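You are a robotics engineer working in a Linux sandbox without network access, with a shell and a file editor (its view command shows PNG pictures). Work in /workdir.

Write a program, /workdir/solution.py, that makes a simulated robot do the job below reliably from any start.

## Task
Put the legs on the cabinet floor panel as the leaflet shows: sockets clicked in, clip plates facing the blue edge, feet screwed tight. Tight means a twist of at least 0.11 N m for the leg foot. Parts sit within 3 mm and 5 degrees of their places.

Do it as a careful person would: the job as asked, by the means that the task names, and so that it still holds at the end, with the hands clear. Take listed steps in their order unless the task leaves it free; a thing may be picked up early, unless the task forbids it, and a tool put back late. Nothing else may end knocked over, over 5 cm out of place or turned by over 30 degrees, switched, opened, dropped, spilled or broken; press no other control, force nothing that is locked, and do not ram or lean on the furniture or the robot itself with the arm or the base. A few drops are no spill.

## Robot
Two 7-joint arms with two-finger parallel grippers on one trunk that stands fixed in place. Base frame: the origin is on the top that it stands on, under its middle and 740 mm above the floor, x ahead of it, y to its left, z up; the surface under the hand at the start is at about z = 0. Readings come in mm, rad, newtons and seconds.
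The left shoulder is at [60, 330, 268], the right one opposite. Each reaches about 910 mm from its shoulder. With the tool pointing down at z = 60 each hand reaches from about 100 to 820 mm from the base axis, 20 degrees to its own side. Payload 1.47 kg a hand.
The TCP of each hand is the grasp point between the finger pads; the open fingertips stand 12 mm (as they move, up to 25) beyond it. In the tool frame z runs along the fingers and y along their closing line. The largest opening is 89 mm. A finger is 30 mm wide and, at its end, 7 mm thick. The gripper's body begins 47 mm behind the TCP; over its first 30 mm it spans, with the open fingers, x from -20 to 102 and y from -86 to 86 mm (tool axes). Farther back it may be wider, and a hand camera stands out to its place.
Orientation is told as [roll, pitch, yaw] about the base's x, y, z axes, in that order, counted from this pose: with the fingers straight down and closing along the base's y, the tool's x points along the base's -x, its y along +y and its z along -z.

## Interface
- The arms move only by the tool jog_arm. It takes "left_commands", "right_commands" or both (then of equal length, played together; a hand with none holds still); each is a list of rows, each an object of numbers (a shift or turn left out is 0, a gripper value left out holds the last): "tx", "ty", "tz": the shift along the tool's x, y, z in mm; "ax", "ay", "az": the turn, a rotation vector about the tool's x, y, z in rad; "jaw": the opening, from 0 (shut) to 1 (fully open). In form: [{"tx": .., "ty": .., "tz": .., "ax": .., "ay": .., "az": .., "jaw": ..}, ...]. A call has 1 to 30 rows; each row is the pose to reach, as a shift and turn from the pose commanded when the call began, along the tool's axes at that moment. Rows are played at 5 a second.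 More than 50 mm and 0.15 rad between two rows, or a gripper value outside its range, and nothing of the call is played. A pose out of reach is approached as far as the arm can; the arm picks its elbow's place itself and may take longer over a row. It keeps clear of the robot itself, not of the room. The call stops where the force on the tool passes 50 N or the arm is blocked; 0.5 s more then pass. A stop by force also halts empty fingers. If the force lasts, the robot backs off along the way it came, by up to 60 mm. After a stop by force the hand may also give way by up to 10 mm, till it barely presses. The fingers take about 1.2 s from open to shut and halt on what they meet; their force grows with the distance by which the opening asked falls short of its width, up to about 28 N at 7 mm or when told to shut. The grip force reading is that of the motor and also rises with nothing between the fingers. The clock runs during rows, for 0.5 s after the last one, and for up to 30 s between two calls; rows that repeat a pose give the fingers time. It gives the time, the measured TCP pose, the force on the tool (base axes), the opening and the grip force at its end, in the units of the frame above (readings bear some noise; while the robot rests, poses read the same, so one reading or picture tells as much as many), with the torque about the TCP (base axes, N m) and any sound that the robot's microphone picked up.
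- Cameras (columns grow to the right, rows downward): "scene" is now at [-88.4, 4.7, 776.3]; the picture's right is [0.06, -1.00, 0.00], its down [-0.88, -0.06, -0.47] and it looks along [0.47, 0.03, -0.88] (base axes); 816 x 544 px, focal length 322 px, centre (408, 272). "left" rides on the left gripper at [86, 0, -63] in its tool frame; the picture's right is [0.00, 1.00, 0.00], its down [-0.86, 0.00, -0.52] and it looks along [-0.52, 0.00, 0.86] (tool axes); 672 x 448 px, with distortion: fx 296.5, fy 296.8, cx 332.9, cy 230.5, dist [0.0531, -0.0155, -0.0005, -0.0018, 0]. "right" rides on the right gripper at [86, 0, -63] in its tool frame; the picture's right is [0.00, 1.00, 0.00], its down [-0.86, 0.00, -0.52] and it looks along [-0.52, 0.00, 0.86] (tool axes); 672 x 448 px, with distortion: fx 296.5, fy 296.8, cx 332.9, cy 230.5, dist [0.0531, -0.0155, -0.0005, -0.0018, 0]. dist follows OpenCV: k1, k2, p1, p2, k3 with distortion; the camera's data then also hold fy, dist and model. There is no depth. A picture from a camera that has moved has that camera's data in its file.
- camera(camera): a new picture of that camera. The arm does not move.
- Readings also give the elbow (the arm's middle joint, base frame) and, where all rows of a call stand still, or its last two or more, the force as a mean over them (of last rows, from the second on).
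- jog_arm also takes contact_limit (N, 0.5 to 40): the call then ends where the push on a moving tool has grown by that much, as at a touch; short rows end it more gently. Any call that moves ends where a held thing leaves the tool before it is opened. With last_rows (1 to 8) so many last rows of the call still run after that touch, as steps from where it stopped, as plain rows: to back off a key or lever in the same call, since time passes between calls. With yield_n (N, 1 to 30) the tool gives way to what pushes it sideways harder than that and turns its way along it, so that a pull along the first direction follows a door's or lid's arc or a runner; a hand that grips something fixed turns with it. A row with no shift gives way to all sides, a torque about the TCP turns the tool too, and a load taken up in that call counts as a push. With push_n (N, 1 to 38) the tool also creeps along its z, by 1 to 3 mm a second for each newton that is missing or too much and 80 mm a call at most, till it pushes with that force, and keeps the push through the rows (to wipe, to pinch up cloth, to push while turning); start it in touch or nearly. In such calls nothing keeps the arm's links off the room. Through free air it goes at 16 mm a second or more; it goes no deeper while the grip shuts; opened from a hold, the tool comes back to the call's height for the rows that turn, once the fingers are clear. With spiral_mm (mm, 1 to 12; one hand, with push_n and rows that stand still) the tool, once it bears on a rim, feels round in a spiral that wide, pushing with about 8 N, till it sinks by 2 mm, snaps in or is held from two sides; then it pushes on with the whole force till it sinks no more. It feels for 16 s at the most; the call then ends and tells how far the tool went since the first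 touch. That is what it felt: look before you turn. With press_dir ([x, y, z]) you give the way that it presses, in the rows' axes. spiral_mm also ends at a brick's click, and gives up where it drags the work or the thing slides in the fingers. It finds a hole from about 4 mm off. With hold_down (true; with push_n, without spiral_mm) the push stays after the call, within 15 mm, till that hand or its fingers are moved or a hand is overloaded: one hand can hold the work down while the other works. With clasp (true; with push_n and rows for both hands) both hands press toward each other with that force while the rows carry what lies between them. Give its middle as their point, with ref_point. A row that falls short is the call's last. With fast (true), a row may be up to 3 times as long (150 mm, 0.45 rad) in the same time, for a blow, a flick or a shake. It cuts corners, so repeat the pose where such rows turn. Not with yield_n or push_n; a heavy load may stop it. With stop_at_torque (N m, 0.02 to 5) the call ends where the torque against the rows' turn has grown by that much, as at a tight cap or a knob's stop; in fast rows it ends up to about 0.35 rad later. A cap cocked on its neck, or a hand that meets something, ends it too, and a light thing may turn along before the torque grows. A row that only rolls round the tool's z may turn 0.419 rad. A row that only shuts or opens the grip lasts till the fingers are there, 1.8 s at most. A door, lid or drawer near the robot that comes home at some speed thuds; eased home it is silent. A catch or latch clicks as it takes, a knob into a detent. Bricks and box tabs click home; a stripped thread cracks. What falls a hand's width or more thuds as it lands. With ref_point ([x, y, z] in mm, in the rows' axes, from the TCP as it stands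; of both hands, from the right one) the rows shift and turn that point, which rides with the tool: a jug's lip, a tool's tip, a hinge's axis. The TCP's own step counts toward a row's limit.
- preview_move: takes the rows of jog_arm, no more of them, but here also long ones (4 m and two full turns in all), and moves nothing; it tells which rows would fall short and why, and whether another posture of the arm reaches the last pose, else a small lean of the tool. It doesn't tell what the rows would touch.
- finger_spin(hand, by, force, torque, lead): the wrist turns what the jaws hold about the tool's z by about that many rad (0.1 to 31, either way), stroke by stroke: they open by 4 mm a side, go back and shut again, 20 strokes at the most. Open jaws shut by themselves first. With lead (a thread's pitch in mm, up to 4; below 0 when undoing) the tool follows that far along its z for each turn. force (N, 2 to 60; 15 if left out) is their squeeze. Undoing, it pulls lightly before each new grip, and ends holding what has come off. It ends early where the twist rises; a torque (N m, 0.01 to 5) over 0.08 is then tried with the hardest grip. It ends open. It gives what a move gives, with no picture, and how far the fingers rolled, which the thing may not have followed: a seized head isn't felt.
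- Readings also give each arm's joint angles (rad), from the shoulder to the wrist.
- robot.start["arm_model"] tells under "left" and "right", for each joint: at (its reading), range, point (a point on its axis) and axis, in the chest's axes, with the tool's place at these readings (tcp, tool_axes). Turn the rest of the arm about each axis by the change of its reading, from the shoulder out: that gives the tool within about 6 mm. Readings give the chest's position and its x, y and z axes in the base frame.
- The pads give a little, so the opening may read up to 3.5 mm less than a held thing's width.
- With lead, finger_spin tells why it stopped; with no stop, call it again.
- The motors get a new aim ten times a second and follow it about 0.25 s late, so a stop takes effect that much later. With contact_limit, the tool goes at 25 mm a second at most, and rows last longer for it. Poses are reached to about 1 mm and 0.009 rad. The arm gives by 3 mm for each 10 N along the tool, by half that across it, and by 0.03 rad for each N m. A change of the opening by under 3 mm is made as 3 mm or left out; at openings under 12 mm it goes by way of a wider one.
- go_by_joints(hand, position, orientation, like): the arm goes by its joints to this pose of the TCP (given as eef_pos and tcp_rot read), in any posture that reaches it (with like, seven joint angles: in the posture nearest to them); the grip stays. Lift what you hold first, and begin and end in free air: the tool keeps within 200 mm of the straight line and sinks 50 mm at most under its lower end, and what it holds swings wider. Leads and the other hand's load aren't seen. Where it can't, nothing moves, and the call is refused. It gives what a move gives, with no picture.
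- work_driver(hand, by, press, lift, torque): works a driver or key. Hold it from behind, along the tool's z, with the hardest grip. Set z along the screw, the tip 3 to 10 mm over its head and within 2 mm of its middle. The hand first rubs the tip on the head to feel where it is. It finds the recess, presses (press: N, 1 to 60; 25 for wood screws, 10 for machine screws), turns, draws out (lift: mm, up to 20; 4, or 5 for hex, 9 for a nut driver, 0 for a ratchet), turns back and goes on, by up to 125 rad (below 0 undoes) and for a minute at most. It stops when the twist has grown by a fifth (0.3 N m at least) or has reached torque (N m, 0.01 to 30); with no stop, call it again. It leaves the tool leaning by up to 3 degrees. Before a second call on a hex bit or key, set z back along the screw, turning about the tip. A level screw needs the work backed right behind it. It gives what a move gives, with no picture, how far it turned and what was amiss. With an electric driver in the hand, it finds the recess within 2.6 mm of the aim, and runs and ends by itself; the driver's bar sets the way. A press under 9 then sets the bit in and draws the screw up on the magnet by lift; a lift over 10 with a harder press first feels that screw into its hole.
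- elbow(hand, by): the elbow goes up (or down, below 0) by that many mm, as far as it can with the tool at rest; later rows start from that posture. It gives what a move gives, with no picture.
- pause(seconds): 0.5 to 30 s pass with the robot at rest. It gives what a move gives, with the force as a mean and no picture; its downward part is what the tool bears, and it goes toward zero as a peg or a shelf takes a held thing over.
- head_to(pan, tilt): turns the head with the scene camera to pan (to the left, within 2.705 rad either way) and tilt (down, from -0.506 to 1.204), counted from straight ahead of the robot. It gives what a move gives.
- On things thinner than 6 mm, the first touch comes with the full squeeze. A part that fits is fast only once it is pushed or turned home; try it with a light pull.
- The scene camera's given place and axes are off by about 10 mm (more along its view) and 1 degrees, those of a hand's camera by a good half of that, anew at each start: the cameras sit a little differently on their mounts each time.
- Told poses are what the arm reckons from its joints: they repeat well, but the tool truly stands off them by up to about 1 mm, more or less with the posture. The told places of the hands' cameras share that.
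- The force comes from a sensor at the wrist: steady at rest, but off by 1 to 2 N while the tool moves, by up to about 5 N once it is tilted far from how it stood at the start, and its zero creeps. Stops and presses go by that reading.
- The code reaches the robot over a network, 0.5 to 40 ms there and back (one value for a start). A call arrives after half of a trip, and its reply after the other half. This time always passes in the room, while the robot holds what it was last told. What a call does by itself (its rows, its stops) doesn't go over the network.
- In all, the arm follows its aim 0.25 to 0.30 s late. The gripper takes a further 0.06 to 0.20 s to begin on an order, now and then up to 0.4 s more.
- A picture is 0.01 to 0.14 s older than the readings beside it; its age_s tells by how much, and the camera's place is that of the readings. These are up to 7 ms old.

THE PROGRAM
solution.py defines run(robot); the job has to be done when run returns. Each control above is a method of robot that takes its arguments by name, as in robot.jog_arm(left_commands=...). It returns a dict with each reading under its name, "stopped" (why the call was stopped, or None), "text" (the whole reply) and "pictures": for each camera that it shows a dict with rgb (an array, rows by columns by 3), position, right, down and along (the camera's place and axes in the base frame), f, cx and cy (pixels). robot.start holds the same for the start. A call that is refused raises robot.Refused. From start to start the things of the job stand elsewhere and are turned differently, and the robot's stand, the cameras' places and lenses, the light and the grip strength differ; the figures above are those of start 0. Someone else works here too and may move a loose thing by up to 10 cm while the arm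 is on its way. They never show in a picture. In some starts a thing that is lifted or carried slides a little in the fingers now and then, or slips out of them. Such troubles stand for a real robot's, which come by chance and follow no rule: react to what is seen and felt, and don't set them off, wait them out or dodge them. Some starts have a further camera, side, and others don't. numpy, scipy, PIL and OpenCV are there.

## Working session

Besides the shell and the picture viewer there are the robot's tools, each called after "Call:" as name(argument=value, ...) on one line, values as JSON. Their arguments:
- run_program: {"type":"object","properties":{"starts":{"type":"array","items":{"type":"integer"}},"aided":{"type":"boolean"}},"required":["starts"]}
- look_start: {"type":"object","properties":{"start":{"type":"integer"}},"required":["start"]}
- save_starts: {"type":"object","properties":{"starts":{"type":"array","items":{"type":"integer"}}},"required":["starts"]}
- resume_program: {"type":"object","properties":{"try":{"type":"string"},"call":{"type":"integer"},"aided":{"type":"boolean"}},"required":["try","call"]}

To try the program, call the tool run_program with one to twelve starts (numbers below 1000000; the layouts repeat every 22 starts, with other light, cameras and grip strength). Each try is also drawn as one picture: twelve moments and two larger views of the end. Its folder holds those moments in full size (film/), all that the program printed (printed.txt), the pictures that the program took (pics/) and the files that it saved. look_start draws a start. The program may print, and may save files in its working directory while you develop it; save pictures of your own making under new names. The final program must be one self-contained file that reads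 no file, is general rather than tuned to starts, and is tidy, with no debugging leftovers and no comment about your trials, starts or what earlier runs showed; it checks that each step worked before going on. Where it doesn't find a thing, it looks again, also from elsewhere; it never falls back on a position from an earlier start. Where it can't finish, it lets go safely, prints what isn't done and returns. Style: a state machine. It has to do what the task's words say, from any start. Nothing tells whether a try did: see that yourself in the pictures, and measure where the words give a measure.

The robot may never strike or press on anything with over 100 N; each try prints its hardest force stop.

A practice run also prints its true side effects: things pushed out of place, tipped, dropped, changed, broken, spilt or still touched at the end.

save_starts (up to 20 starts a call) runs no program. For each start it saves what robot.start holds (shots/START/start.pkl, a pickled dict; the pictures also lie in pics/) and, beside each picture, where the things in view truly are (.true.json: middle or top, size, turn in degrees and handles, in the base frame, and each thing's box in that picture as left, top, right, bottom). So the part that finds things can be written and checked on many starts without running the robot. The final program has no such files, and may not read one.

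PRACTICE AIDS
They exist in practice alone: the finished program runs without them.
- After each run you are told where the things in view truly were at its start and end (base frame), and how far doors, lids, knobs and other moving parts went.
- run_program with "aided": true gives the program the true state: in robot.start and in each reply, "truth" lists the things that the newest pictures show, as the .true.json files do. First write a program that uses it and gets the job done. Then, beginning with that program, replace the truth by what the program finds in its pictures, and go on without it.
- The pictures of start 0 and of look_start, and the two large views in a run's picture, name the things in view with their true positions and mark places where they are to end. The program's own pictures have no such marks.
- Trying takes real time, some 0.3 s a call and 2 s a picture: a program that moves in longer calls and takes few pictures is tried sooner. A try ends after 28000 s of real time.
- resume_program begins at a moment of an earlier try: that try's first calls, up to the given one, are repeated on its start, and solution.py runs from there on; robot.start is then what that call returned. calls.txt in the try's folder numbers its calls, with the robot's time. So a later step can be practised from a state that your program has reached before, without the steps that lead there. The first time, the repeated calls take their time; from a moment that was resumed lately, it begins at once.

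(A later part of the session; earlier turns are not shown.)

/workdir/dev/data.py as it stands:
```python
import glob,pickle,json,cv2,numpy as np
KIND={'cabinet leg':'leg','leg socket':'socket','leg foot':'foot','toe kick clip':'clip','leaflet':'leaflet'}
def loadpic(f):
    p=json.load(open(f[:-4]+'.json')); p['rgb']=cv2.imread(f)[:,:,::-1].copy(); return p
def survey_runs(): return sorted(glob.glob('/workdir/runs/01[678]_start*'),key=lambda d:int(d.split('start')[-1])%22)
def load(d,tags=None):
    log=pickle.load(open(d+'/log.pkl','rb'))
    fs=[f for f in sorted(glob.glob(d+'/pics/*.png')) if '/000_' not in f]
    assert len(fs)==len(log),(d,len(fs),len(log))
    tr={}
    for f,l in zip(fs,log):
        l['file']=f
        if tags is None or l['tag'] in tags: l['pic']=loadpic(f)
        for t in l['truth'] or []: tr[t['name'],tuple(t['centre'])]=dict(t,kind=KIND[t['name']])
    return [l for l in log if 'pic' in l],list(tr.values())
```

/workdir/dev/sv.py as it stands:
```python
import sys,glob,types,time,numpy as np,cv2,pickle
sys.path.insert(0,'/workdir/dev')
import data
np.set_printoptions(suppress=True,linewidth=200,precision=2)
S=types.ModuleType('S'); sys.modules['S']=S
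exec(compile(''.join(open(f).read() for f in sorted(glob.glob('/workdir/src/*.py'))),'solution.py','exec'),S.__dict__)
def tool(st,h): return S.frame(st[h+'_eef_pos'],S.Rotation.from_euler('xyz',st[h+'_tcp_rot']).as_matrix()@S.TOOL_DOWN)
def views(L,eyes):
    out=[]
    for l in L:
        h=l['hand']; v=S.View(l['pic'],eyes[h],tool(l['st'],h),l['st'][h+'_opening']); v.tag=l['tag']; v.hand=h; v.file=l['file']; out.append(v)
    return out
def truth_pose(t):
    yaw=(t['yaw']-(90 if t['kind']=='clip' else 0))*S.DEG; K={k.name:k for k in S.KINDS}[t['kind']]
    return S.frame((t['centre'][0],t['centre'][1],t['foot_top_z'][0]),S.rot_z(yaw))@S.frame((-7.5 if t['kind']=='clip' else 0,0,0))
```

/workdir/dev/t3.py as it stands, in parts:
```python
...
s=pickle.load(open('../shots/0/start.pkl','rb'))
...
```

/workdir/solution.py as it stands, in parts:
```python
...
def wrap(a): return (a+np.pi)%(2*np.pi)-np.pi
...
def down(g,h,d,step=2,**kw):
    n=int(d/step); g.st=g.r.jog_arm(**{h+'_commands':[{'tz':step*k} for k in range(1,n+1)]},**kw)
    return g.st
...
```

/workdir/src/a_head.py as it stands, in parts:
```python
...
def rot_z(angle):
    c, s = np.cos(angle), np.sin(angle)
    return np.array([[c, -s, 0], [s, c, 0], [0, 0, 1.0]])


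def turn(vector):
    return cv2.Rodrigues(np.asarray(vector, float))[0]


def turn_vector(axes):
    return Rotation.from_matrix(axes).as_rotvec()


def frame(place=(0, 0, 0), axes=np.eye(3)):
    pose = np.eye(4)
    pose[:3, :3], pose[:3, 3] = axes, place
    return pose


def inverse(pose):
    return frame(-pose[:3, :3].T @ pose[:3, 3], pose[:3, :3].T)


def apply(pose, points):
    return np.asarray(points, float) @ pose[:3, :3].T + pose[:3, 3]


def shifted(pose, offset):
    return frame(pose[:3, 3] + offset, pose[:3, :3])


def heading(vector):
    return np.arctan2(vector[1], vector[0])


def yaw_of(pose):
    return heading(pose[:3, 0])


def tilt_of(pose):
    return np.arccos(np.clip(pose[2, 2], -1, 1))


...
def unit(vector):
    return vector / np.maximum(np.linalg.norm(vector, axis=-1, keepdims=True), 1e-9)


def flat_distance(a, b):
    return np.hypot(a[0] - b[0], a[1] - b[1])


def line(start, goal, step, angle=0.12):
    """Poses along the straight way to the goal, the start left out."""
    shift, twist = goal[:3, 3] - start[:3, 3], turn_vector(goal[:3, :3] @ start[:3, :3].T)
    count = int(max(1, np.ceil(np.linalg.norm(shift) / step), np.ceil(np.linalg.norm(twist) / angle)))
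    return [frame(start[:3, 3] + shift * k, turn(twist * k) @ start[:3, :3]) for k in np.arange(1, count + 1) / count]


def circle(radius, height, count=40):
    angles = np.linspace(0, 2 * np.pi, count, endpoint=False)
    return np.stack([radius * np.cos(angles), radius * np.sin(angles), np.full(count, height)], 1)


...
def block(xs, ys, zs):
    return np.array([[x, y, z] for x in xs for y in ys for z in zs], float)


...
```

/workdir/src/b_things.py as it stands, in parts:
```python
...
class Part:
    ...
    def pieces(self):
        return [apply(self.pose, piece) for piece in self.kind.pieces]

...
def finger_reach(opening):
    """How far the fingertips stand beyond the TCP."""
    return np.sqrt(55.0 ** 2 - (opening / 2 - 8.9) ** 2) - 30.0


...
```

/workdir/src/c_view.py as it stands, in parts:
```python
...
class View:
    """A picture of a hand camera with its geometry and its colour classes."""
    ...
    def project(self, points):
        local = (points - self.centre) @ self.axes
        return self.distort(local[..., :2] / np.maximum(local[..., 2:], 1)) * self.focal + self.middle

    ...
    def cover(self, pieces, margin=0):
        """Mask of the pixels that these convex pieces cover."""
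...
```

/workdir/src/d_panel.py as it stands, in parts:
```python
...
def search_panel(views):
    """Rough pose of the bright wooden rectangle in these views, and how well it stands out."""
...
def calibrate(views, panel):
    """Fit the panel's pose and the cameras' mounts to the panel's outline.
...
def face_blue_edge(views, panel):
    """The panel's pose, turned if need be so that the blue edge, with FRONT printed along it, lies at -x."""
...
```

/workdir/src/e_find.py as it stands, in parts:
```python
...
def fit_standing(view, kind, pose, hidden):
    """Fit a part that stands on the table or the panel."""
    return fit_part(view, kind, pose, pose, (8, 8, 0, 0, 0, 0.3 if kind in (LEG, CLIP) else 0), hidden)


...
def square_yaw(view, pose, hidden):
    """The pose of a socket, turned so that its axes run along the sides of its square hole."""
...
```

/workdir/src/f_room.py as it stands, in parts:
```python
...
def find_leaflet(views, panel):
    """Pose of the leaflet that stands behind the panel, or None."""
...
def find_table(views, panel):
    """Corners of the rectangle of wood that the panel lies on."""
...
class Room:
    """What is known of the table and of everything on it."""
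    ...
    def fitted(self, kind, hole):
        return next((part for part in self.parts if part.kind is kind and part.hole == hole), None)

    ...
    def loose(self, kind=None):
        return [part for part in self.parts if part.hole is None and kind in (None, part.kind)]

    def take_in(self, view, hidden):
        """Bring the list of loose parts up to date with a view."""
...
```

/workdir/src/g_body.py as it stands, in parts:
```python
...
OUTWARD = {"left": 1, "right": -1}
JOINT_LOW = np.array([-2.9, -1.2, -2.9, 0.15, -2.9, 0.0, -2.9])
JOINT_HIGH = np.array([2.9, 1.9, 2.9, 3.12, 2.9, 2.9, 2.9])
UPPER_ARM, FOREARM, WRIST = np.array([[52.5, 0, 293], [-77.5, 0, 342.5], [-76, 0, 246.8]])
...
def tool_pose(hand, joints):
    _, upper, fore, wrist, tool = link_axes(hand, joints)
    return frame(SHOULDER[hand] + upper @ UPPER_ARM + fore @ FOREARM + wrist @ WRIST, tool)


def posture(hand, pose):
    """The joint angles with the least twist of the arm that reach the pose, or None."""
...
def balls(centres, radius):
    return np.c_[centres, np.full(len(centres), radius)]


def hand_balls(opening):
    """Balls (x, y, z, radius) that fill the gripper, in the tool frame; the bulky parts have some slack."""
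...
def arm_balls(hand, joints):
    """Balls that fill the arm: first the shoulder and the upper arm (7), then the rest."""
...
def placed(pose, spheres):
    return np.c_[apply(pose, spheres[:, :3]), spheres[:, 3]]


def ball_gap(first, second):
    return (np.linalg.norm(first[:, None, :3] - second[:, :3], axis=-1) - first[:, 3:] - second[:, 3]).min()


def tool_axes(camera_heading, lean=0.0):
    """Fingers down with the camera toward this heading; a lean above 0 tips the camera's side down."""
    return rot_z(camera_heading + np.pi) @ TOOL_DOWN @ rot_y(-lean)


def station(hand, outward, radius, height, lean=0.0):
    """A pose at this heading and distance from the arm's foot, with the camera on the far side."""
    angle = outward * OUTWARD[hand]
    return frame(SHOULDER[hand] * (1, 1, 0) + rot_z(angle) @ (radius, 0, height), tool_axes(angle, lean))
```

```bash
cd /workdir; sed -i 's/JOINT_LOW = np.array(\[-2.9, -1.2, -2.9, 0.15, -2.9, 0.0, -2.9\])/JOINT_LOW = np.array([-2.9, -1.2, -2.9, 0.15, -2.9, -0.5, -2.9])/; s/JOINT_HIGH = np.array(\[2.9, 1.9, 2.9, 3.12/JOINT_HIGH = np.array([2.9, 1.9, 2.9, 3.14/' src/g_body.py
cat > src/h_arm.py <<'E'
# ------------------------------------------------------------------------------ moving an arm

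FULL_OPENING = 89.0
ROWS_PER_CALL = 18
WAY_MARGIN = 22.0


class Setback(Exception):
    """A step did not go as planned."""


class Arm:
    """One arm with its gripper, its camera and what it holds."""

    def __init__(self, robot, hand, readings):
        self.robot, self.hand, self.readings = robot, hand, readings
        self.eye = Eye()
        self.load = None    # the part in the fingers, with its pose in the tool frame
        self.room = self.other = None

    # Readings

    def read(self, name):
        return np.array(self.readings[f"{self.hand}_{name}"], float)

    def pose(self):
        return frame(self.read("eef_pos"), Rotation.from_euler("xyz", self.read("tcp_rot")).as_matrix() @ TOOL_DOWN)

    def opening(self):
        return float(self.read("opening"))

    def look(self):
        picture = self.robot.camera(camera=self.hand)["pictures"][self.hand]
        return View(picture, self.eye, self.pose(), self.opening())

    def holds(self, width):
        return width - 5 < self.opening() < width + 3

    # Plain moves

    def call(self, control, **arguments):
        try:
            reply = getattr(self.robot, control)(**arguments)
        except self.robot.Refused as refusal:
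            raise Setback(f"{control} was refused: {refusal}") from None
        self.readings.update(reply)
        return reply

    def play(self, rows, **options):
        reply = self.call("jog_arm", **{f"{self.hand}_commands": rows}, **options)
        if self.load and self.opening() < self.load.kind.width - 8:
            raise Setback(f"the {self.load.kind.name} slipped out of the fingers")
        return reply

    def rows(self, poses, **extra):
        steps = [inverse(self.pose()) @ pose for pose in poses]
        return [dict(zip(("tx", "ty", "tz", "ax", "ay", "az"), np.r_[step[:3, 3], turn_vector(step[:3, :3])].tolist()), **extra)
                for step in steps]

    def follow(self, poses, **options):
        """Go through the poses; tells why the robot stopped, if it did."""
        for first in range(0, len(poses), ROWS_PER_CALL):
            batch = line(self.pose(), poses[first], 48, 0.14) + poses[first + 1:first + ROWS_PER_CALL]
            stopped = self.play(self.rows(batch), **options)["stopped"]
            if stopped:
                return stopped
        return None

    def go(self, poses):
        stopped = self.follow(poses)
        miss = inverse(poses[-1]) @ self.pose()
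        if stopped or np.linalg.norm(miss[:3, 3]) > 10 or np.linalg.norm(turn_vector(miss[:3, :3])) > 4 * DEG:
            raise Setback(f"the {self.hand} arm did not arrive: {stopped or 'it fell short'}")

    def move(self, pose, step=30):
        self.go(line(self.pose(), pose, step))

    def settle(self, pose):
        """Go to the pose and take out what is left of the error."""
        for _ in range(3):
            self.go(line(self.pose(), pose, 20) + [pose])
            if np.linalg.norm(self.pose()[:3, 3] - pose[:3, 3]) < 0.3:
                break

    def feel(self, pose, step, limit):
        """Go slowly toward the pose; tells whether the hand met something."""
        return self.follow(line(self.pose(), pose, step), contact_limit=limit) is not None

    def grip(self, opening):
        self.play([{"jaw": float(np.clip(opening / FULL_OPENING, 0, 1))}])

    def release(self, room=12):
        self.load = None
        self.grip(self.opening() + room)

    def unload(self, zero):
        """Rise till the hand no longer pushes down."""
        for _ in range(4):
            push = self.read("contact_force")[2] - zero[2]
            if push < 3:
                break
            self.move(shifted(self.pose(), UP * 0.3 * push))

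    def fly(self, pose):
        """Go by the joints, high above the table, and end in the plain posture."""
        angles = Rotation.from_matrix(pose[:3, :3] @ TOOL_DOWN).as_euler("xyz")
        reply = self.call("go_by_joints", hand=self.hand, position=pose[:3, 3].tolist(), orientation=angles.tolist(),
                          like=posture(self.hand, pose).tolist())
        if reply["stopped"]:
            raise Setback(f"the {self.hand} arm did not arrive: {reply['stopped']}")

    # Planning

    def hand_gaps(self, poses, opening, skip=(), load=None):
        """For each pose, the room around the gripper and its load."""
        spheres = hand_balls(opening)
        if load:
            spheres = np.vstack([spheres, balls(apply(load.pose, np.vstack(load.kind.pieces)[::5]), 0)])
        points = np.stack([apply(pose, spheres[:, :3]) for pose in poses])
        return (self.room.gaps(points, skip) - spheres[:, 3]).min(1)

    def gaps(self, poses, opening, skip=(), load=None):
        """For each pose, the room around the whole arm; a pose out of reach has none."""
        gaps = self.hand_gaps(poses, opening, skip, load)
        other = np.vstack([arm_balls(self.other.hand, self.other.read("joint angles")),
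                           placed(self.other.pose(), hand_balls(FULL_OPENING))])
        for index, pose in enumerate(poses):
            joints = posture(self.hand, pose)
            if joints is None:
                gaps[index:] = -np.inf
                break
            arm, hand = arm_balls(self.hand, joints), placed(pose, hand_balls(opening))
            gaps[index] = min(gaps[index], (self.room.gaps(arm[6:, :3]) - arm[6:, 3]).min(),
                              ball_gap(np.vstack([hand, arm]), other), ball_gap(hand, arm[:7]))
        return gaps

    def swing(self, start, goal):
        """Poses along the way on which all joints turn evenly, or None."""
        first, last = posture(self.hand, start), posture(self.hand, goal)
        if first is None or last is None:
            return None
        poses = [start]
        fine = [tool_pose(self.hand, joints) for joints in np.linspace(first, last, 120)]
        for pose, following in zip(fine, fine[1:]):
            if len(line(poses[-1], following, 40)) > 1:
                poses.append(pose)
        return poses[1:] + [goal]

    def route(self, goal):
        """The lowest free way to the goal: up, across and down; or None."""
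        start, opening = self.pose(), self.opening()
        margin = min(WAY_MARGIN, self.gaps([goal, start], opening, load=self.load).clip(2).min() - 1)
        for by_way_of in ([], [station(self.hand, 0, 360, 0)]):
            for height in np.arange(min(start[2, 3], goal[2, 3]), 440, 30):
                stops = [shifted(pose, UP * max(0, height - pose[2, 3])) for pose in [start] + by_way_of + [goal]]
                legs = [self.swing(a, b) for a, b in zip(stops, stops[1:])]
                if None in legs:
                    continue
                poses = line(start, stops[0], 40) + sum(legs, []) + line(stops[-1], goal, 40)
                if (self.hand_gaps(poses, opening, load=self.load).min() >= margin
                        and self.gaps(poses, opening, load=self.load).min() >= margin):
                    return poses
        return None

    def travel(self, goal):
        poses = self.route(goal)
        if poses is None:
            raise Setback(f"the {self.hand} arm has no free way")
        self.go(poses)


E
cat > src/i_plan.py <<'E'
# --------------------------------------------------------------------------- grips and places

HOVER = 100.0         # how far behind its grip the hand first looks at a part
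HOVER_AT_PLACE = 75.0
PALM = 45.0           # how far a thing may reach up between the fingers, behind the TCP
LEANS = np.array([20, -20, 30, -30, 40, -40]) * DEG


@dataclass
class Grip:
    """A way of gripping a part; the pose is the tool's, in the part's frame."""
    pose: np.ndarray
    width: float
    lean: float
    opening: float = 0.0
    room: float = 0.0


def backed(pose, distance):
    return pose @ frame((0, 0, -distance))


def grips(part, leans):
    """All ways of gripping a part that stands upright, from above."""
    kind = part.kind
    if kind is CLIP:
        ways = [(side + off * DEG, 0.0, kind.width) for side in (0, np.pi) for off in (0, -8, 8, -16, 16)]
        ways += [(side, 7.0, 56.0) for side in (QUARTER, -QUARTER) if len(leans) > 1]
    else:
        ways = [(angle, 0.0, kind.width) for angle in np.arange(0, 360, 10) * DEG]
    for lean in leans:
        tips = max(kind.tips, (17.5 if kind is SOCKET else 3.5) + 15 * abs(np.sin(lean)))
        for angle, shift, width in ways:
            yield Grip(backed(frame((shift, 0, tips), tool_axes(angle, lean)), finger_reach(width)), width, lean)


def awkwardness(arm, pose):
    """A cost for the turn of the camera toward the arm's own shoulder."""
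    return 1.5 * abs(wrap(yaw_of(pose) - heading(pose[:3, 3] - SHOULDER[arm.hand])))


def lift_way(pose):
    raised = shifted(pose, UP * 25)
    return line(pose, raised, 13) + line(raised, backed(raised, HOVER - 25), 25)


def grip_is_free(arm, part, grip):
    pose = part.pose @ grip.pose
    load = Part(part.kind, inverse(grip.pose))
    return (arm.gaps(line(backed(pose, HOVER), pose, 20), grip.opening, [part]).min() > 1.5
            and arm.gaps(lift_way(pose)[1:], grip.width, [part], load).min() > 1.5)


def best_grip(arm, part, leans, suits=lambda grip: True):
    """The grip with the most room around it that the arm can make and that suits, or None."""
    if flat_distance(part.middle(), SHOULDER[arm.hand]) > (725 if len(leans) == 1 else 850):
        return None
    options = []
    for slack in (14, 7):
        ways = list(grips(part, leans))
        for width in {grip.width for grip in ways}:
            alike = [grip for grip in ways if grip.width == width]
            for grip, room in zip(alike, arm.hand_gaps([part.pose @ grip.pose for grip in alike], width + slack, [part])):
                grip.opening, grip.room = width + slack, min(room, 10) + slack / 2
                options += [grip] if room > 1.5 else []
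    options.sort(key=lambda grip: awkwardness(arm, part.pose @ grip.pose) + 8 * abs(grip.lean) - grip.room)
    return next((grip for grip in options if posture(arm.hand, part.pose @ grip.pose) is not None
                 and grip_is_free(arm, part, grip) and suits(grip)), None)


def seat_pose(room, kind, hole):
    """Where a part belongs; a leg lies square with its socket and a clip's plate faces the blue edge."""
    if kind is LEG:
        return shifted(room.fitted(SOCKET, hole).pose, UP * (LEG.seat - SOCKET.seat))
    return room.hole(hole) @ frame(UP * kind.seat, rot_z(np.pi))


def best_turn(arm, load, hole):
    """The turn about its axis with which the arm can best set the load into its place, or None."""
    kind, room = load.kind, arm.room
    stack = [part for part in room.parts if part.hole == hole]
    options = []
    for angle in {CLIP: [0.0], FOOT: np.arange(12) * 30 * DEG}.get(kind, np.arange(4) * QUARTER):
        home = seat_pose(room, kind, hole) @ frame(axes=rot_z(angle)) @ inverse(load.pose)
        way = line(shifted(home, UP * (kind.rim - kind.seat + HOVER_AT_PLACE)), home, 30)
        gap = arm.gaps(way, kind.width + 12, stack).min()
        if gap > 3:
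            off_panel = flat_distance(apply(home, (86, 0, 0)), room.panel[:3, 3])
            options.append((awkwardness(arm, home) + off_panel / 15 - min(gap, 25), angle))
    return min(options)[1] if options else None


def best_rest(arm, load):
    """A free pose on the panel where the arm can put its load down for either hand to take, or None."""
    room = arm.room
    places = sorted(block((0, -35, 35), (0, -45, 45, -80, 80), (PANEL_TOP,)), key=np.linalg.norm)
    for place in places:
        options = [room.panel @ frame(place, rot_z(angle)) for angle in np.arange(0, 360, 15) * DEG]
        if any(part.gaps(options[0][None, :3, 3] + UP * 10)[0] < 55 for part in room.parts):
            continue
        for rest in sorted(options, key=lambda rest: awkwardness(arm, rest @ inverse(load.pose))):
            home = rest @ inverse(load.pose)
            if arm.gaps([home] + lift_way(home), load.kind.width + 16).min() > 2:
                return rest
    return None


E
cat > src/j_job.py <<'E'
# ------------------------------------------------------------------------------------- the job

SURVEY_HEADINGS = np.array([35, -5, -45, -80]) * DEG
MOST_SETBACKS = 25


def parking(hand):
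    return station(hand, 30 * DEG, 270, 350)


def lookout(hand, outward, radius=330):
    """A pose from which the camera looks straight down."""
    return station(hand, outward, radius, 400, -28 * DEG)


def upright(pose):
    """The pose with its tilt taken out."""
    return frame(pose[:3, 3], rot_z(yaw_of(pose)))


class Job:
    """The state machine: each state does its step and returns the next state."""

    def __init__(self, robot):
        readings = dict(robot.start)
        self.arms = [Arm(robot, hand, readings) for hand in HANDS]
        self.arms[0].other, self.arms[1].other = self.arms[::-1]
        self.room = self.arm = self.part = self.grip = self.hole = self.turn = self.target = None
        self.setbacks = self.searches = 0

    def run(self):
        state = self.survey
        while state:
            try:
                state = state()
            except Setback as setback:
                print("Setback:", setback)
                self.setbacks += 1
                state = self.recover if self.room and self.setbacks <= MOST_SETBACKS else None
        self.report()

    # What is left to do

    def open_steps(self):
        if self.room is None:
            return [(kind, hole) for kind in KINDS for hole in range(kind.count)]
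        return [(kind, hole) for kind in KINDS for hole in range(kind.count) if not self.room.fitted(kind, hole)]

    def report(self):
        steps = self.open_steps()
        print("Not done: " + ", ".join(f"{kind.name} {hole + 1}" for kind, hole in steps) if steps else "All parts are fitted.")

    # Shared moves

    def park(self, arm):
        if np.linalg.norm(arm.pose()[:3, 3] - parking(arm.hand)[:3, 3]) > 20:
            arm.grip(FULL_OPENING)
            arm.travel(parking(arm.hand))
            arm.fly(parking(arm.hand))

    def hidden(self, view, arm, but=None):
        mask = self.room.hidden(view, but)
        if arm.load:
            mask |= view.cover([apply(view.tool, piece) for piece in arm.load.pieces()], 5)
        return mask

    def look_around(self, arm):
        view = arm.look()
        return view, self.room.take_in(view, self.hidden(view, arm))

    def measure_load(self, view, first=False):
        """Find how the part lies in the fingers now."""
        load, tool = self.arm.load, view.tool
        kind, pose = load.kind, tool @ load.pose
        pivot = frame(apply(tool, (0, 0, 14)), tool[:3, :3])
        twist = {LEG: 0.3 if first else 0.03, CLIP: 0.05}.get(kind, 0)
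        starts = [pose @ frame(axes=rot_z(angle * DEG)) for angle in ((0, 22, 45, 67) if kind is LEG and first else (0,))]
        fit = max((fit_part(view, kind, start, pivot, (0.5, 0.2, 0.4, 0, 0.004, twist), view.fingers, (6, 4, 2.5))
                   for start in starts), key=lambda part: part.score)
        slid = fit_part(view, kind, fit.pose, pivot, (3, 0.3, 4, 0, 0.08, twist), view.fingers, (24, 16, 8, 4, 2.5))
        if slid.score > fit.score + 0.15:
            fit = slid
        if kind is SOCKET:
            fit.pose = square_yaw(view, fit.pose, view.fingers)
        load.pose, load.score = inverse(tool) @ fit.pose, fit.score
        return fit, slid

    def measure_fitted(self, view, panel, part):
        """Fit a fitted part in a view in which the panel appears at the given pose."""
        pose = panel @ inverse(self.room.panel) @ part.pose
        twist = 0.1 if part.kind is CLIP else 0
        fit = fit_part(view, part.kind, pose, pose, (0.4, 0.4, 2, 0.01, 0.01, twist), self.hidden(view, self.arm, part))
        if part.kind is SOCKET:
            fit.pose = square_yaw(view, fit.pose, self.hidden(view, self.arm, part))
        return fit

    # States

    def survey(self):
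        """Find the panel, calibrate the cameras on it and list the parts."""
        for arm in self.arms:
            arm.move(shifted(arm.pose(), UP * max(0, 350 - arm.pose()[2, 3])))
            arm.fly(parking(arm.hand))
        high, low = [], []
        for arm in self.arms:
            for outward in SURVEY_HEADINGS:
                arm.fly(lookout(arm.hand, outward))
                high.append(arm.look())
            arm.fly(parking(arm.hand))
            low.append(arm.look())
        panel, contrast = search_panel(high)
        panel, agreement = calibrate(high, panel)
        if contrast < 0.3 or agreement < 0.6:
            raise Setback("the panel was not found")
        panel = face_blue_edge(high, panel)
        self.room = Room(panel, find_leaflet(high + low, panel), find_table(high + low, panel))
        for view in high + low:
            self.room.take_in(view, self.room.hidden(view))
        for arm in self.arms:
            arm.room = self.room
        self.views = high + low
        return self.calibrate_closely

    def calibrate_closely(self):
        """Look at the panel from near by and from all sides, for an exact calibration."""
        for arm in self.arms:
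            for angle, back in ((0, 40), (QUARTER, 60), (-QUARTER, 60), (0.75 * np.pi, 20), (-0.75 * np.pi, 20)):
                pose = self.room.panel @ frame(axes=rot_z(angle)) @ frame((-back, 0, 200), tool_axes(0))
                if arm.gaps([pose], FULL_OPENING)[0] > WAY_MARGIN and arm.route(pose):
                    arm.travel(pose)
                    self.views.append(arm.look())
            self.park(arm)
        self.room.panel, _ = calibrate(self.views, self.room.panel)
        return self.choose

    def choose(self):
        """Settle on the next part, the hand that takes it and the place where it goes."""
        steps = self.open_steps()
        if not steps:
            return self.finish
        kind = steps[0][0]
        holes = [hole for other, hole in steps if other is kind]
        parts = sorted(self.room.loose(kind), key=lambda part: -part.score)
        options = []
        for hole in holes:
            middle = self.room.hole(hole)[:3, 3]
            arms = [arm for arm in self.arms if 215 < flat_distance(middle, SHOULDER[arm.hand]) < 720]
            options += [(len(arms), part.pose[2, 3] < 10, arm is not self.arm, flat_distance(middle, SHOULDER[arm.hand]),
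                         hole, arm, part) for arm in arms for part in parts]
        for *_, hole, arm, part in sorted(options, key=lambda option: option[:4]):
            if best_grip(arm, part, [0.0]):
                self.park(arm.other)
                grip = best_grip(arm, part, [0.0], lambda grip: best_turn(arm, Part(kind, inverse(grip.pose)), hole) is not None)
                if grip:
                    self.arm, self.part, self.grip, self.hole = arm, part, grip, hole
                    return self.pick
        for part in parts:
            for arm in sorted(self.arms, key=lambda arm: flat_distance(part.middle(), SHOULDER[arm.hand])):
                self.park(arm.other)
                grip = best_grip(arm, part, np.r_[0, LEANS])
                if grip:
                    self.arm, self.part, self.grip, self.hole = arm, part, grip, None
                    return self.pick
        return self.search

    def search(self):
        """Look over the whole table again, each time from somewhere else."""
        self.searches += 1
        if self.searches > 6:
            return self.finish
        for arm in self.arms:
            self.park(arm)
        for arm in self.arms:
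            for outward in SURVEY_HEADINGS + (self.searches % 3 - 1) * 15 * DEG:
                arm.fly(lookout(arm.hand, outward, 330 + 60 * (self.searches % 2)))
                self.look_around(arm)
            arm.fly(parking(arm.hand))
            self.look_around(arm)
        return self.choose

    def pick(self):
        """Look at the part from above and once more just before the fingers pass it, then lift it."""
        arm, part, grip = self.arm, self.part, self.grip
        arm.grip(grip.opening)
        arm.travel(backed(part.pose @ grip.pose, HOVER))
        clear = (part.kind.height + 10 - apply(grip.pose, (0, 0, finger_reach(grip.opening)))[2]) / np.cos(grip.lean) + 15 * abs(np.tan(grip.lean))
        for distance in (clear, 0):
            expected = part.pose
            view, _ = self.look_around(arm)
            fit = fit_standing(view, part.kind, expected, self.hidden(view, arm))
            if part in self.room.parts and fit.score < 0.3 and flat_distance(part.pose[:3, 3], expected[:3, 3]) < 8:
                self.room.parts.remove(part)
            if fit.score >= 0.3:
                part.pose = fit.pose if part.kind is CLIP else frame(fit.pose[:3, 3], expected[:3, :3])
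            if fit.score < 0.3 or part not in self.room.parts or not grip_is_free(arm, part, grip):
                arm.move(backed(expected @ grip.pose, HOVER))
                return self.choose
            if distance:
                arm.move(backed(part.pose @ grip.pose, distance))
        pose = part.pose @ grip.pose
        arm.settle(backed(pose, clear))
        if arm.feel(pose, 4, 6):
            raise Setback(f"the fingers met something on their way to the {part.kind.name}")
        arm.grip(0)
        if not arm.holds(grip.width):
            raise Setback(f"the fingers did not close on the {part.kind.name}")
        held = inverse(arm.pose()) @ part.pose
        held[1, 3] = inverse(grip.pose)[1, 3]
        self.room.parts.remove(part)
        arm.load = Part(part.kind, held)
        arm.go(lift_way(pose))
        self.measure_load(arm.look(), first=True)
        return self.put_down if self.hole is None else self.aim

    def put_down(self):
        """Stand the part on the panel, where either hand can take it from straight above."""
        arm = self.arm
        rest = best_rest(arm, arm.load)
        if rest is None:
            raise Setback("there is no free spot on the panel")
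        arm.travel(lift_way(rest @ inverse(arm.load.pose))[-1])
        self.measure_load(arm.look())
        kind, home = arm.load.kind, rest @ inverse(arm.load.pose)
        arm.go(lift_way(home)[::-1][:-1])
        arm.feel(shifted(home, UP * 6), 4, 4)
        arm.feel(shifted(home, -UP * 6), 1, 2.5)
        self.room.parts.append(Part(kind, rest, seen_from=1000))
        arm.release()
        arm.move(backed(arm.pose(), HOVER))
        return self.choose

    def aim(self):
        """Carry the part over its place and measure both in one picture."""
        arm, room, kind = self.arm, self.room, self.arm.load.kind
        angle = best_turn(arm, arm.load, self.hole)
        if angle is None or tilt_of(arm.pose() @ arm.load.pose) > 8 * DEG:
            return self.put_down
        seat = seat_pose(room, kind, self.hole) @ frame(axes=rot_z(angle))
        arm.travel(shifted(seat, UP * (kind.rim - kind.seat + HOVER_AT_PLACE)) @ inverse(arm.load.pose))
        view = arm.look()
        self.measure_load(view)
        panel = refit_panel(view, room.panel, seat[:3, 3] * (1, 1, 0) + UP * PANEL_TOP, self.hidden(view, arm))
        target = panel @ inverse(room.panel) @ seat
        if kind is not SOCKET:
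            base = self.measure_fitted(view, panel, room.fitted(SOCKET if kind is LEG else LEG, self.hole))
            target[:2, 3] = base.pose[:2, 3]
            if kind is LEG:
                target[:3, :3] = rot_z(wrap(yaw_of(base.pose) - yaw_of(target), QUARTER)) @ target[:3, :3]
        if kind is not CLIP:
            target[:3, :3] = rot_z(yaw_of(arm.pose() @ arm.load.pose) + wrap(yaw_of(target) - yaw_of(arm.pose() @ arm.load.pose), QUARTER))
        self.target = target
        return self.insert

    def insert(self):
        """Lower the part by feel; where it meets the rim, the torque tells which way to go."""
        arm, kind = self.arm, self.arm.load.kind
        home = self.target @ inverse(arm.load.pose)
        rim = shifted(home, UP * (kind.rim - kind.seat))
        lowest = max(home[2, 3] - 2, LEG.seat + LEG.height - PALM) if kind is CLIP else home[2, 3] - 2
        if kind is CLIP:
            arm.settle(shifted(rim, UP * 32))
            arm.feel(shifted(rim, UP * 5), 3, 3)
        offset = np.zeros(3)
        for attempt in range(8):
            arm.settle(shifted(rim, offset + UP * 4))
            self.zero, torque = arm.read("contact_force"), arm.read("ft_torque")
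            limit = {LEG: 8, CLIP: 2.5}.get(kind, 4)
            if not arm.feel(shifted(rim, offset - UP * 7), 1, limit):
                arm.feel(shifted(rim, offset + UP * (lowest - rim[2, 3])), 3 if kind is CLIP else 1.2, limit)
            if arm.pose()[2, 3] < rim[2, 3] - 5.5:
                return {SOCKET: self.click, FOOT: self.screw}.get(kind, self.let_go)
            reply = arm.play([{"tz": 2.5}] * 3)
            if arm.pose()[2, 3] < rim[2, 3] - 5.5:
                return {SOCKET: self.click, FOOT: self.screw}.get(kind, self.let_go)
            force, torque = arm.read("contact_force") - self.zero, arm.read("ft_torque") - torque
            lever = arm.load.pose[2, 3]
            contact = np.array([-lever * force[0] - torque[1], torque[0] - lever * force[1], 0])
            offset += unit(contact) * (0.9 if kind in (CLIP, FOOT) else -0.9)
            arm.move(shifted(arm.pose(), UP * 7))
        raise Setback(f"the {kind.name} did not go in")

    def click(self):
        """Push the socket home."""
        arm = self.arm
        for push in (30, 38):
            if "snap" in str(arm.play([{"tz": 0}] * 8, push_n=push).get("heard")):
                break
        else:
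            print("no snap")
        return self.let_go

    def screw(self):
        """Turn the foot down its thread till it is tight."""
        arm = self.arm
        arm.load = None
        for _ in range(4):
            reply = arm.call("finger_spin", hand=arm.hand, by=31, force=18, torque=0.3, lead=3)
            if reply["stopped"]:
                break
        if "twist" not in str(reply["stopped"]):
            raise Setback("the foot did not get tight")
        self.room.parts.append(Part(FOOT, seat_pose(self.room, FOOT, self.hole), hole=self.hole))
        return self.check

    def let_go(self):
        arm, kind = self.arm, self.arm.load.kind
        arm.unload(self.zero)
        pose = seat_pose(self.room, kind, self.hole)
        self.room.parts.append(Part(kind, pose, hole=self.hole))
        arm.release(8)
        return self.check

    def check(self):
        """Back away and see that the part sits in its place."""
        arm, room = self.arm, self.room
        part = room.parts[-1]
        arm.move(shifted(arm.pose(), UP * 30))
        arm.move(shifted(arm.pose(), UP * 60))
        view = arm.look()
        panel = refit_panel(view, room.panel, part.pose[:3, 3] * (1, 1, 0) + UP * PANEL_TOP, self.hidden(view, arm))
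        fit = self.measure_fitted(view, panel, part)
        self.checked = inverse(panel @ inverse(room.panel) @ part.pose) @ fit.pose, fit.score
        if part.kind is SOCKET:
            part.pose = frame(part.pose[:3, 3], rot_z(yaw_of(fit.pose)))
        return self.choose

    def recover(self):
        for arm in self.arms:
            if arm.load and arm.opening() > arm.load.kind.width - 8:
                arm.move(shifted(arm.pose(), UP * 60))
                self.arm = arm
                return self.put_down
            arm.load = None
        if self.arm:
            self.arm.grip(max(self.arm.opening(), 66))
            self.arm.move(backed(self.arm.pose(), 60))
            self.look_around(self.arm)
        return self.choose

    def finish(self):
        for arm in self.arms:
            self.park(arm)


def run(robot):
    Job(robot).run()
E
cat > dev/debug.py <<'E'


# ---- dev only
import pickle, time, traceback
LOG = []
TRUTH = {}
def _r(a, n=1): return np.round(np.asarray(a, float), n).tolist()
def _p(pose): return f"{_r(pose[:3,3])} {_r(turn_vector(pose[:3,:3])/DEG)}"
def _held(pose): 
    R = pose[:3,:3]; return f"{_r(pose[:3,3],2)} ax{_r(R[:2,2]/DEG)} yaw{np.arctan2(R[1,0],R[0,0])/DEG:.1f}"
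_print = print
_file = open('debug.txt', 'w')
def dbg(*a): _print(*a, file=_file, flush=True)
def print(*a): _print(*a); dbg('PRINT', *a)
def _wrap(cls, name, after=None, before=None):
    f = getattr(cls, name)
    def g(self, *a, **k):
        if before: before(self, *a, **k)
        r = f(self, *a, **k)
        if after: after(self, r, *a, **k)
        return r
    g.__name__ = name
    setattr(cls, name, g)
_n = [0]
def _call(self, r, control, **k):
    _n[0] += 1
    opts = {a: b for a, b in k.items() if not a.endswith('commands') and a not in ('hand', 'position', 'orientation', 'like')}
    rows = k.get(self.hand + '_commands')
    dbg(f"   {_n[0]} t{r['t']:.0f} {self.hand[0]} {control[:4]} {len(rows) if rows else ''} {opts or ''} {_r(self.read('eef_pos'))} {_r(self.read('tcp_rot')/DEG)} F{_r(self.read('contact_force'))} T{_r(self.read('ft_torque'),2)} op{self.opening()} q{_r(self.read('joint angles'),1)}", (r['stopped'] or '')[:90], r.get('heard') or '')
_wrap(Arm, 'call', _call)
def _look(self, v):
    _n[0] += 1
    LOG.append(dict(n=_n[0], hand=self.hand, tool=v.tool, opening=v.opening, mount=self.eye.mount.copy(), gain=self.eye.gain.copy(), state=CUR[0],
                    load=self.load and (self.load.kind.name, self.load.pose.copy()), panel=self.room and self.room.panel,
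                    parts=self.room and [(p.kind.name, p.pose.copy(), p.hole, p.score) for p in self.room.parts], standing=self.room and self.room.standing, rim=self.room and self.room.rim))
    dbg(f"   {_n[0]} look")
_wrap(Arm, 'look', _look)
CUR = ['']
def _state(name):
    def before(self):
        CUR[0] = name
        dbg(f"== {name} cpu{time.process_time():.0f}", *( (self.arm.hand, self.part.kind.name, _r(self.part.pose[:3,3]), 'hole', self.hole, f'lean {self.grip.lean/DEG:.0f} room {self.grip.room:.0f} op {self.grip.opening}') if name == 'pick' else ()))
        if name == 'choose': dbg('  loose', [(p.kind.name[0], *_r(p.pose[:2,3], 0), round(float(p.score), 1)) for p in self.room.loose()])
    _wrap(Job, name, before=before)
for _s in [n for n in vars(Job) if n in 'survey calibrate_closely choose search pick put_down aim insert click screw let_go check recover finish inspect trim_clip'.split()]: _state(_s)
_fp = fit_part
def fit_part(view, kind, pose, pivot, spread, hidden, *a):
    r = _fp(view, kind, pose, pivot, spread, hidden, *a)
    if spread[2]: dbg(f"  fit {kind.name} s{r.score:.2f} sp{spread[0]} in tool {_held(inverse(view.tool) @ r.pose)} moved {_p(inverse(pose) @ r.pose)}")
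    return r
_rp = refit_panel
def refit_panel(view, panel, near, hidden):
    r = _rp(view, panel, near, hidden); dbg('  panel', _r(apply(r @ inverse(panel), near) - near, 2), round(wrap(yaw_of(r) - yaw_of(panel)) / DEG, 2)); return r
_run = run
def run(robot):
    try: _run(robot)
    except Exception: print(traceback.format_exc())
    finally: pickle.dump(LOG, open('views.pkl', 'wb'))
E
cat > build.sh <<'E'
#!/bin/sh
cd /workdir; cat src/*.py > solution.py; [ "$1" = final ] || cat dev/debug.py >> solution.py; python3 -m py_compile solution.py && wc -l solution.py
E
chmod +x build.sh; ./build.sh
```

```text
1485 solution.py
```

```bash
cd /workdir; wc -l src/*; cd dev; cat > t14.py <<'E'
from sv import *
C=pickle.load(open('cal.pkl','rb')); R=data.survey_runs(); K={k.name:k for k in S.KINDS}
try: W=pickle.load(open('world.pkl','rb'))
except Exception:
    W=[]
    for d in R:
        L,T=data.load(d,['top0','top35','top-35','park']); eyes={h:S.Eye(*C[d]['eyes'][h]) for h in S.HANDS}; V=views(L,eyes); P=C[d]['panel']
        W.append((P,S.find_leaflet(V,P),S.find_table(V,P),T))
    pickle.dump(W,open('world.pkl','wb'))
class Fake:
    class Refused(Exception): pass
    def __init__(s):
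        s.start={'stopped':None}; s.p={}; s.rows=0
        for h in S.HANDS: s.set(h,S.parking(h)); s.start[h+'_opening']=89.
    def set(s,h,p):
        s.p[h]=p; q=S.posture(h,p); assert q is not None,p
        s.start.update({h+'_eef_pos':p[:3,3],h+'_tcp_rot':S.Rotation.from_matrix(p[:3,:3]@S.TOOL_DOWN).as_euler('xyz'),h+'_joint angles':q})
    def jog_arm(s,**k):
        h=[h for h in S.HANDS if h+'_commands' in k][0]; p0=s.p[h]; last=np.zeros(6); assert len(k[h+'_commands'])<=30
        for r in k[h+'_commands']:
            v=np.array([r.get(n,0) for n in('tx','ty','tz','ax','ay','az')]); assert np.linalg.norm((v-last)[:3])<=50 and np.linalg.norm((v-last)[3:])<=.15,(v,last); last=v
            s.set(h,p0@S.frame(v[:3],S.turn(v[3:]))); s.rows+=1
            if 'jaw' in r: s.start[h+'_opening']=r['jaw']*89
        return s.start
    def go_by_joints(s,hand,position,orientation,like): s.set(hand,S.tool_pose(hand,np.array(like))); return s.start
def sim(k,verbose=False):
    P,lf,tb,T=W[k]; room=S.Room(P,lf,tb); room.parts=[S.Part(K[t['kind']],truth_pose(t)) for t in T if t['kind']!='leaflet']
    rb=Fake(); J=S.Job(rb); J.room=room
    for a in J.arms: a.room=room
    out=[]; t0=time.time()
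    for it in range(30):
        st=J.choose()
        if st.__name__!='pick': out.append(st.__name__); break
        arm,part,g=J.arm,J.part,J.grip; tag=f"{arm.hand[0]}{part.kind.name[0].upper()}"
        try:
            arm.grip(g.opening); pose=part.pose@g.pose; arm.travel(S.backed(pose,S.HOVER)); arm.move(pose); arm.grip(g.width); room.parts.remove(part); arm.load=S.Part(part.kind,S.inverse(g.pose)); arm.go(S.lift_way(pose))
            if J.hole is None:
                rest=S.best_rest(arm,arm.load); arm.travel(S.lift_way(rest@g.pose)[-1]); arm.load=None; room.parts.append(S.Part(part.kind,rest)); tag+=f"~{g.lean/S.DEG:.0f}"
            else:
                a=S.best_turn(arm,arm.load,J.hole); seat=S.seat_pose(room,part.kind,J.hole)@S.frame(axes=S.rot_z(a)); arm.travel(S.shifted(seat,S.UP*(part.kind.rim-part.kind.seat+S.HOVER_AT_PLACE))@g.pose)
                arm.load=None; room.parts.append(S.Part(part.kind,seat,hole=J.hole)); tag+=str(J.hole)
            if g.room<12: tag+=f"({g.room-(g.opening-g.width)/2:.0f}/{g.opening-g.width:.0f})"
        except S.Setback as e: out.append(tag+str(part.pose[:2,3].round())+str(e)); break
        out.append(tag)
    print(k,' '.join(out),f'rows {rb.rows} {time.time()-t0:.0f}s',[(p.kind.name,p.pose[:2,3].round().tolist()) for p in room.loose() if p.kind is J.open_steps()[0][0]] if J.open_steps() else '',flush=True)
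    return J
if __name__=='__main__':
    for k in [int(a) for a in sys.argv[1:]] or range(22): sim(k)
E
OMP_NUM_THREADS=1 python3 t14.py 0 1 2 3 4 5 6 7 8 9 10 > /tmp/a.txt 2>&1 & OMP_NUM_THREADS=1 python3 t14.py 11 12 13 14 15 16 17 18 19 20 21 > /tmp/b.txt 2>&1; wait; cat /tmp/a.txt /tmp/b.txt
```

```text
  134 src/a_head.py
   83 src/b_things.py
  122 src/c_view.py
  122 src/d_panel.py
  129 src/e_find.py
  108 src/f_room.py
  105 src/g_body.py
  171 src/h_arm.py
  107 src/i_plan.py
  346 src/j_job.py
 1427 total
0 lS0 lS2 rS1 lS~20 lS3 lL0 lL2 lL1 rL~20 rL3 rC1 lC0 lF0 rF1 lF~20 lF2 rF~20 rF3 finish rows 885 6s 
1 rS1 rS3 rS0 lS2 lL0 lL2 lL1 rL3 rC~20 rC1 search rows 502 3s [('clip', [352.0, 221.0])]
2 lS0 lS2 lS1 rS3 rL1 rL3 lL0 lL2 rC1 search rows 527 2s [('clip', [135.0, -57.0])]
3 lS0 lS2 lS1 lS3 lL0 lL2 lL1 lL3 lC0 rC1 rF1 rF3 lF~20 lF0 rF~20 rF2 finish rows 840 5s 
4 rS1 rS3 rS0 rS2 rL1 rL3 rL0 lL2 lC0 lC1 lF0 lF2 rF~20 rF1 rF~20 rF3 finish rows 718 5s 
5 rS0 rS1 rS3 lS2 rL[ 478. -230.]the right arm has no free way rows 274 2s [('leg', [195.0, 339.0]), ('leg', [367.0, 521.0]), ('leg', [482.0, -305.0])]
6 rS1 rS3 rS0 lS2 lL0 lL2 lL1 rL3 lC~30 lC0 rC~20 rC1 rF1 rF3 lF0 lF2 finish rows 872 4s 
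7 lS0 lS2 lS1 lS~20 lS3 lL0 lL2 rL1 rL3 lC0 rC~30 rC1 rF1(4/14) rF3 lF0 lF2 finish rows 910 5s 
8 lS0 lS2 lS1 rS~20 rS3 rL1 lL0 lL2 rL~20 rL3 lC0 rC~20 rC1 rF1 rF3 rF~20 rF0 lF~20 lF2 finish rows 876 8s 
9 lS0 lS2 rS1 rS~20 rS3 rL1 rL3 rL0 lL~20 lL2 lC0(2/7) lC1 lF0 lF[  11. -175.]the left arm has no free way rows 638 4s [('foot', [11.0, -175.0]), ('foot', [67.0, 197.0]), ('foot', [372.0, -346.0])]
10 lS0 rS1 rS3 lS~20 lS2 lL0 lL2 lL1 rL3 lC0 rC~20 rC1 rF1 rF3 lF0 lF2 finish rows 740 4s 
11 lS2 lS1 lS3 rS~20 lS~0 lS~0 lS~0 lS~0 lS~0 lS~0 lS~0 lS~0 lS~0 lS~0 lS~0 lS~0 lS~0 lS~0 lS~0 lS~0 lS~0 lS~0 lS~0 lS~0 lS~0 lS~0 lS~0 lS~0 lS~0 lS~0 rows 742 27s [('socket', [260.0, 169.0])]
12 lS0 lS2 rS1 lS~20 lS3 lL0 lL2 rL1 rL~20 rL3 rC1 lC0 lF0 rF1 lF~30 lF2 lF~20 lF3 finish rows 891 9s 
13 rS0 rS1 rS2 lS3 lL2 rL0 rL1 rL[ 739. -106.]the right arm has no free way rows 433 3s []
14 rS0 rS[ 435. -165.]the right arm has no free way rows 47 1s [('socket', [241.0, 437.0]), ('socket', [307.0, 543.0]), ('socket', [435.0, -165.0])]
15 rS1 rS3 rS0 rS2 rL1 lL0 lL2 rL~20 rL3 lC~30 lC0 rC~0 rC1 rF1 lF0 lF2 rF~20 rF3 finish rows 890 6s 
16 rS0 rS1 lS2 lS~20 lS3 lL2 rL0 lL~20 lL1 rL~20 rL3 lC~20 lC1 search rows 790 6s [('clip', [251.0, -108.0])]
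17 lS0 rS1 rS3 rS2 rL1 rL3 lL0 lL2 lC0 lC1 lF0 rF1 lF~20 lF2 rF~20 rF3 finish rows 844 6s 
18 lS2 lS1 lS~30 lS3 lS~20 lS~0 lS~0 lS~0 lS~0 lS~0 lS~0 lS~0 lS~0 lS~0 lS~0 lS~0 lS~0 lS~0 lS~0 lS~0 lS~0 lS~0 lS~0 lS~0 lS~0 lS~0 lS~0 lS~0 lS~0 lS~0 rows 738 18s [('socket', [260.0, 119.0])]
19 lS0 lS2 lS1 rS~20 rS3 rL1 rL3 lL0 lL2 lC~30 lC0 rC~20 rC1 rF1 rF3 lF0 lF2 finish rows 844 5s 
20 rS1 rS3 lS~20 lS0 rS~20 rS2 rL1 rL3 lL0 lL2 lC0 rC~20 rC1 rF1 rF3 rF0 lF2 finish rows 785 6s 
21 lS0 lS2 rS1 rS3 rL1 rL3 rL0 lL2 lC0 rC~20 rC1 rF1 rF3 lF0 lF~30 lF2 finish rows 771 4s 
```

```bash
cd /workdir/dev; cat > t15.py <<'E'
from sv import *
import json
ims=[]
for s,cam in((11,'scene'),(11,'side'),(1,'side'),(1,'scene')):
    st=pickle.load(open(f'../shots/{s}/start.pkl','rb'))
    if cam not in st['pictures']: print(s,list(st['pictures'])); continue
    p=st['pictures'][cam]; v=S.View(p,S.Eye(),np.eye(4),80); im=cv2.resize(p['rgb'][:,:,::-1],(1000,int(1000*p['rgb'].shape[0]/p['rgb'].shape[1]))); k=1000/p['rgb'].shape[1]
    for h in S.HANDS:
        for b in S.arm_balls(h,np.array(st[h+'_joint angles'])):
            d=(b[:3]-v.centre)@v.axes[:,2]
            if d>100: cv2.circle(im,tuple((v.project(b[:3])*k).astype(int).tolist()),int(b[3]/d*v.focal[0]*k),(0,200,0))
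    ims.append(cv2.resize(im,(1000,667))); print(st['left_joint angles'],st['right_joint angles'])
ims+=[ims[0]*0]*3
cv2.imwrite('../view/a.png',np.vstack([np.hstack(ims[:2]),np.hstack(ims[2:4])]))
E
python3 t15.py
```

```text
[-1.515, -0.265, -0.031, 1.997, -0.007, 1.41, 1.599] [0.777, 0.08, 0.084, 1.634, -0.009, 1.428, -2.285]
11 ['scene', 'right', 'left']
[0.763, -0.284, -0.113, 2.089, -0.033, 1.335, -2.48] [1.297, -0.761, -0.707, 2.131, -0.466, 1.63, -2.428]
[0.763, -0.284, -0.113, 2.089, -0.033, 1.335, -2.48] [1.297, -0.761, -0.707, 2.131, -0.466, 1.63, -2.428]
```

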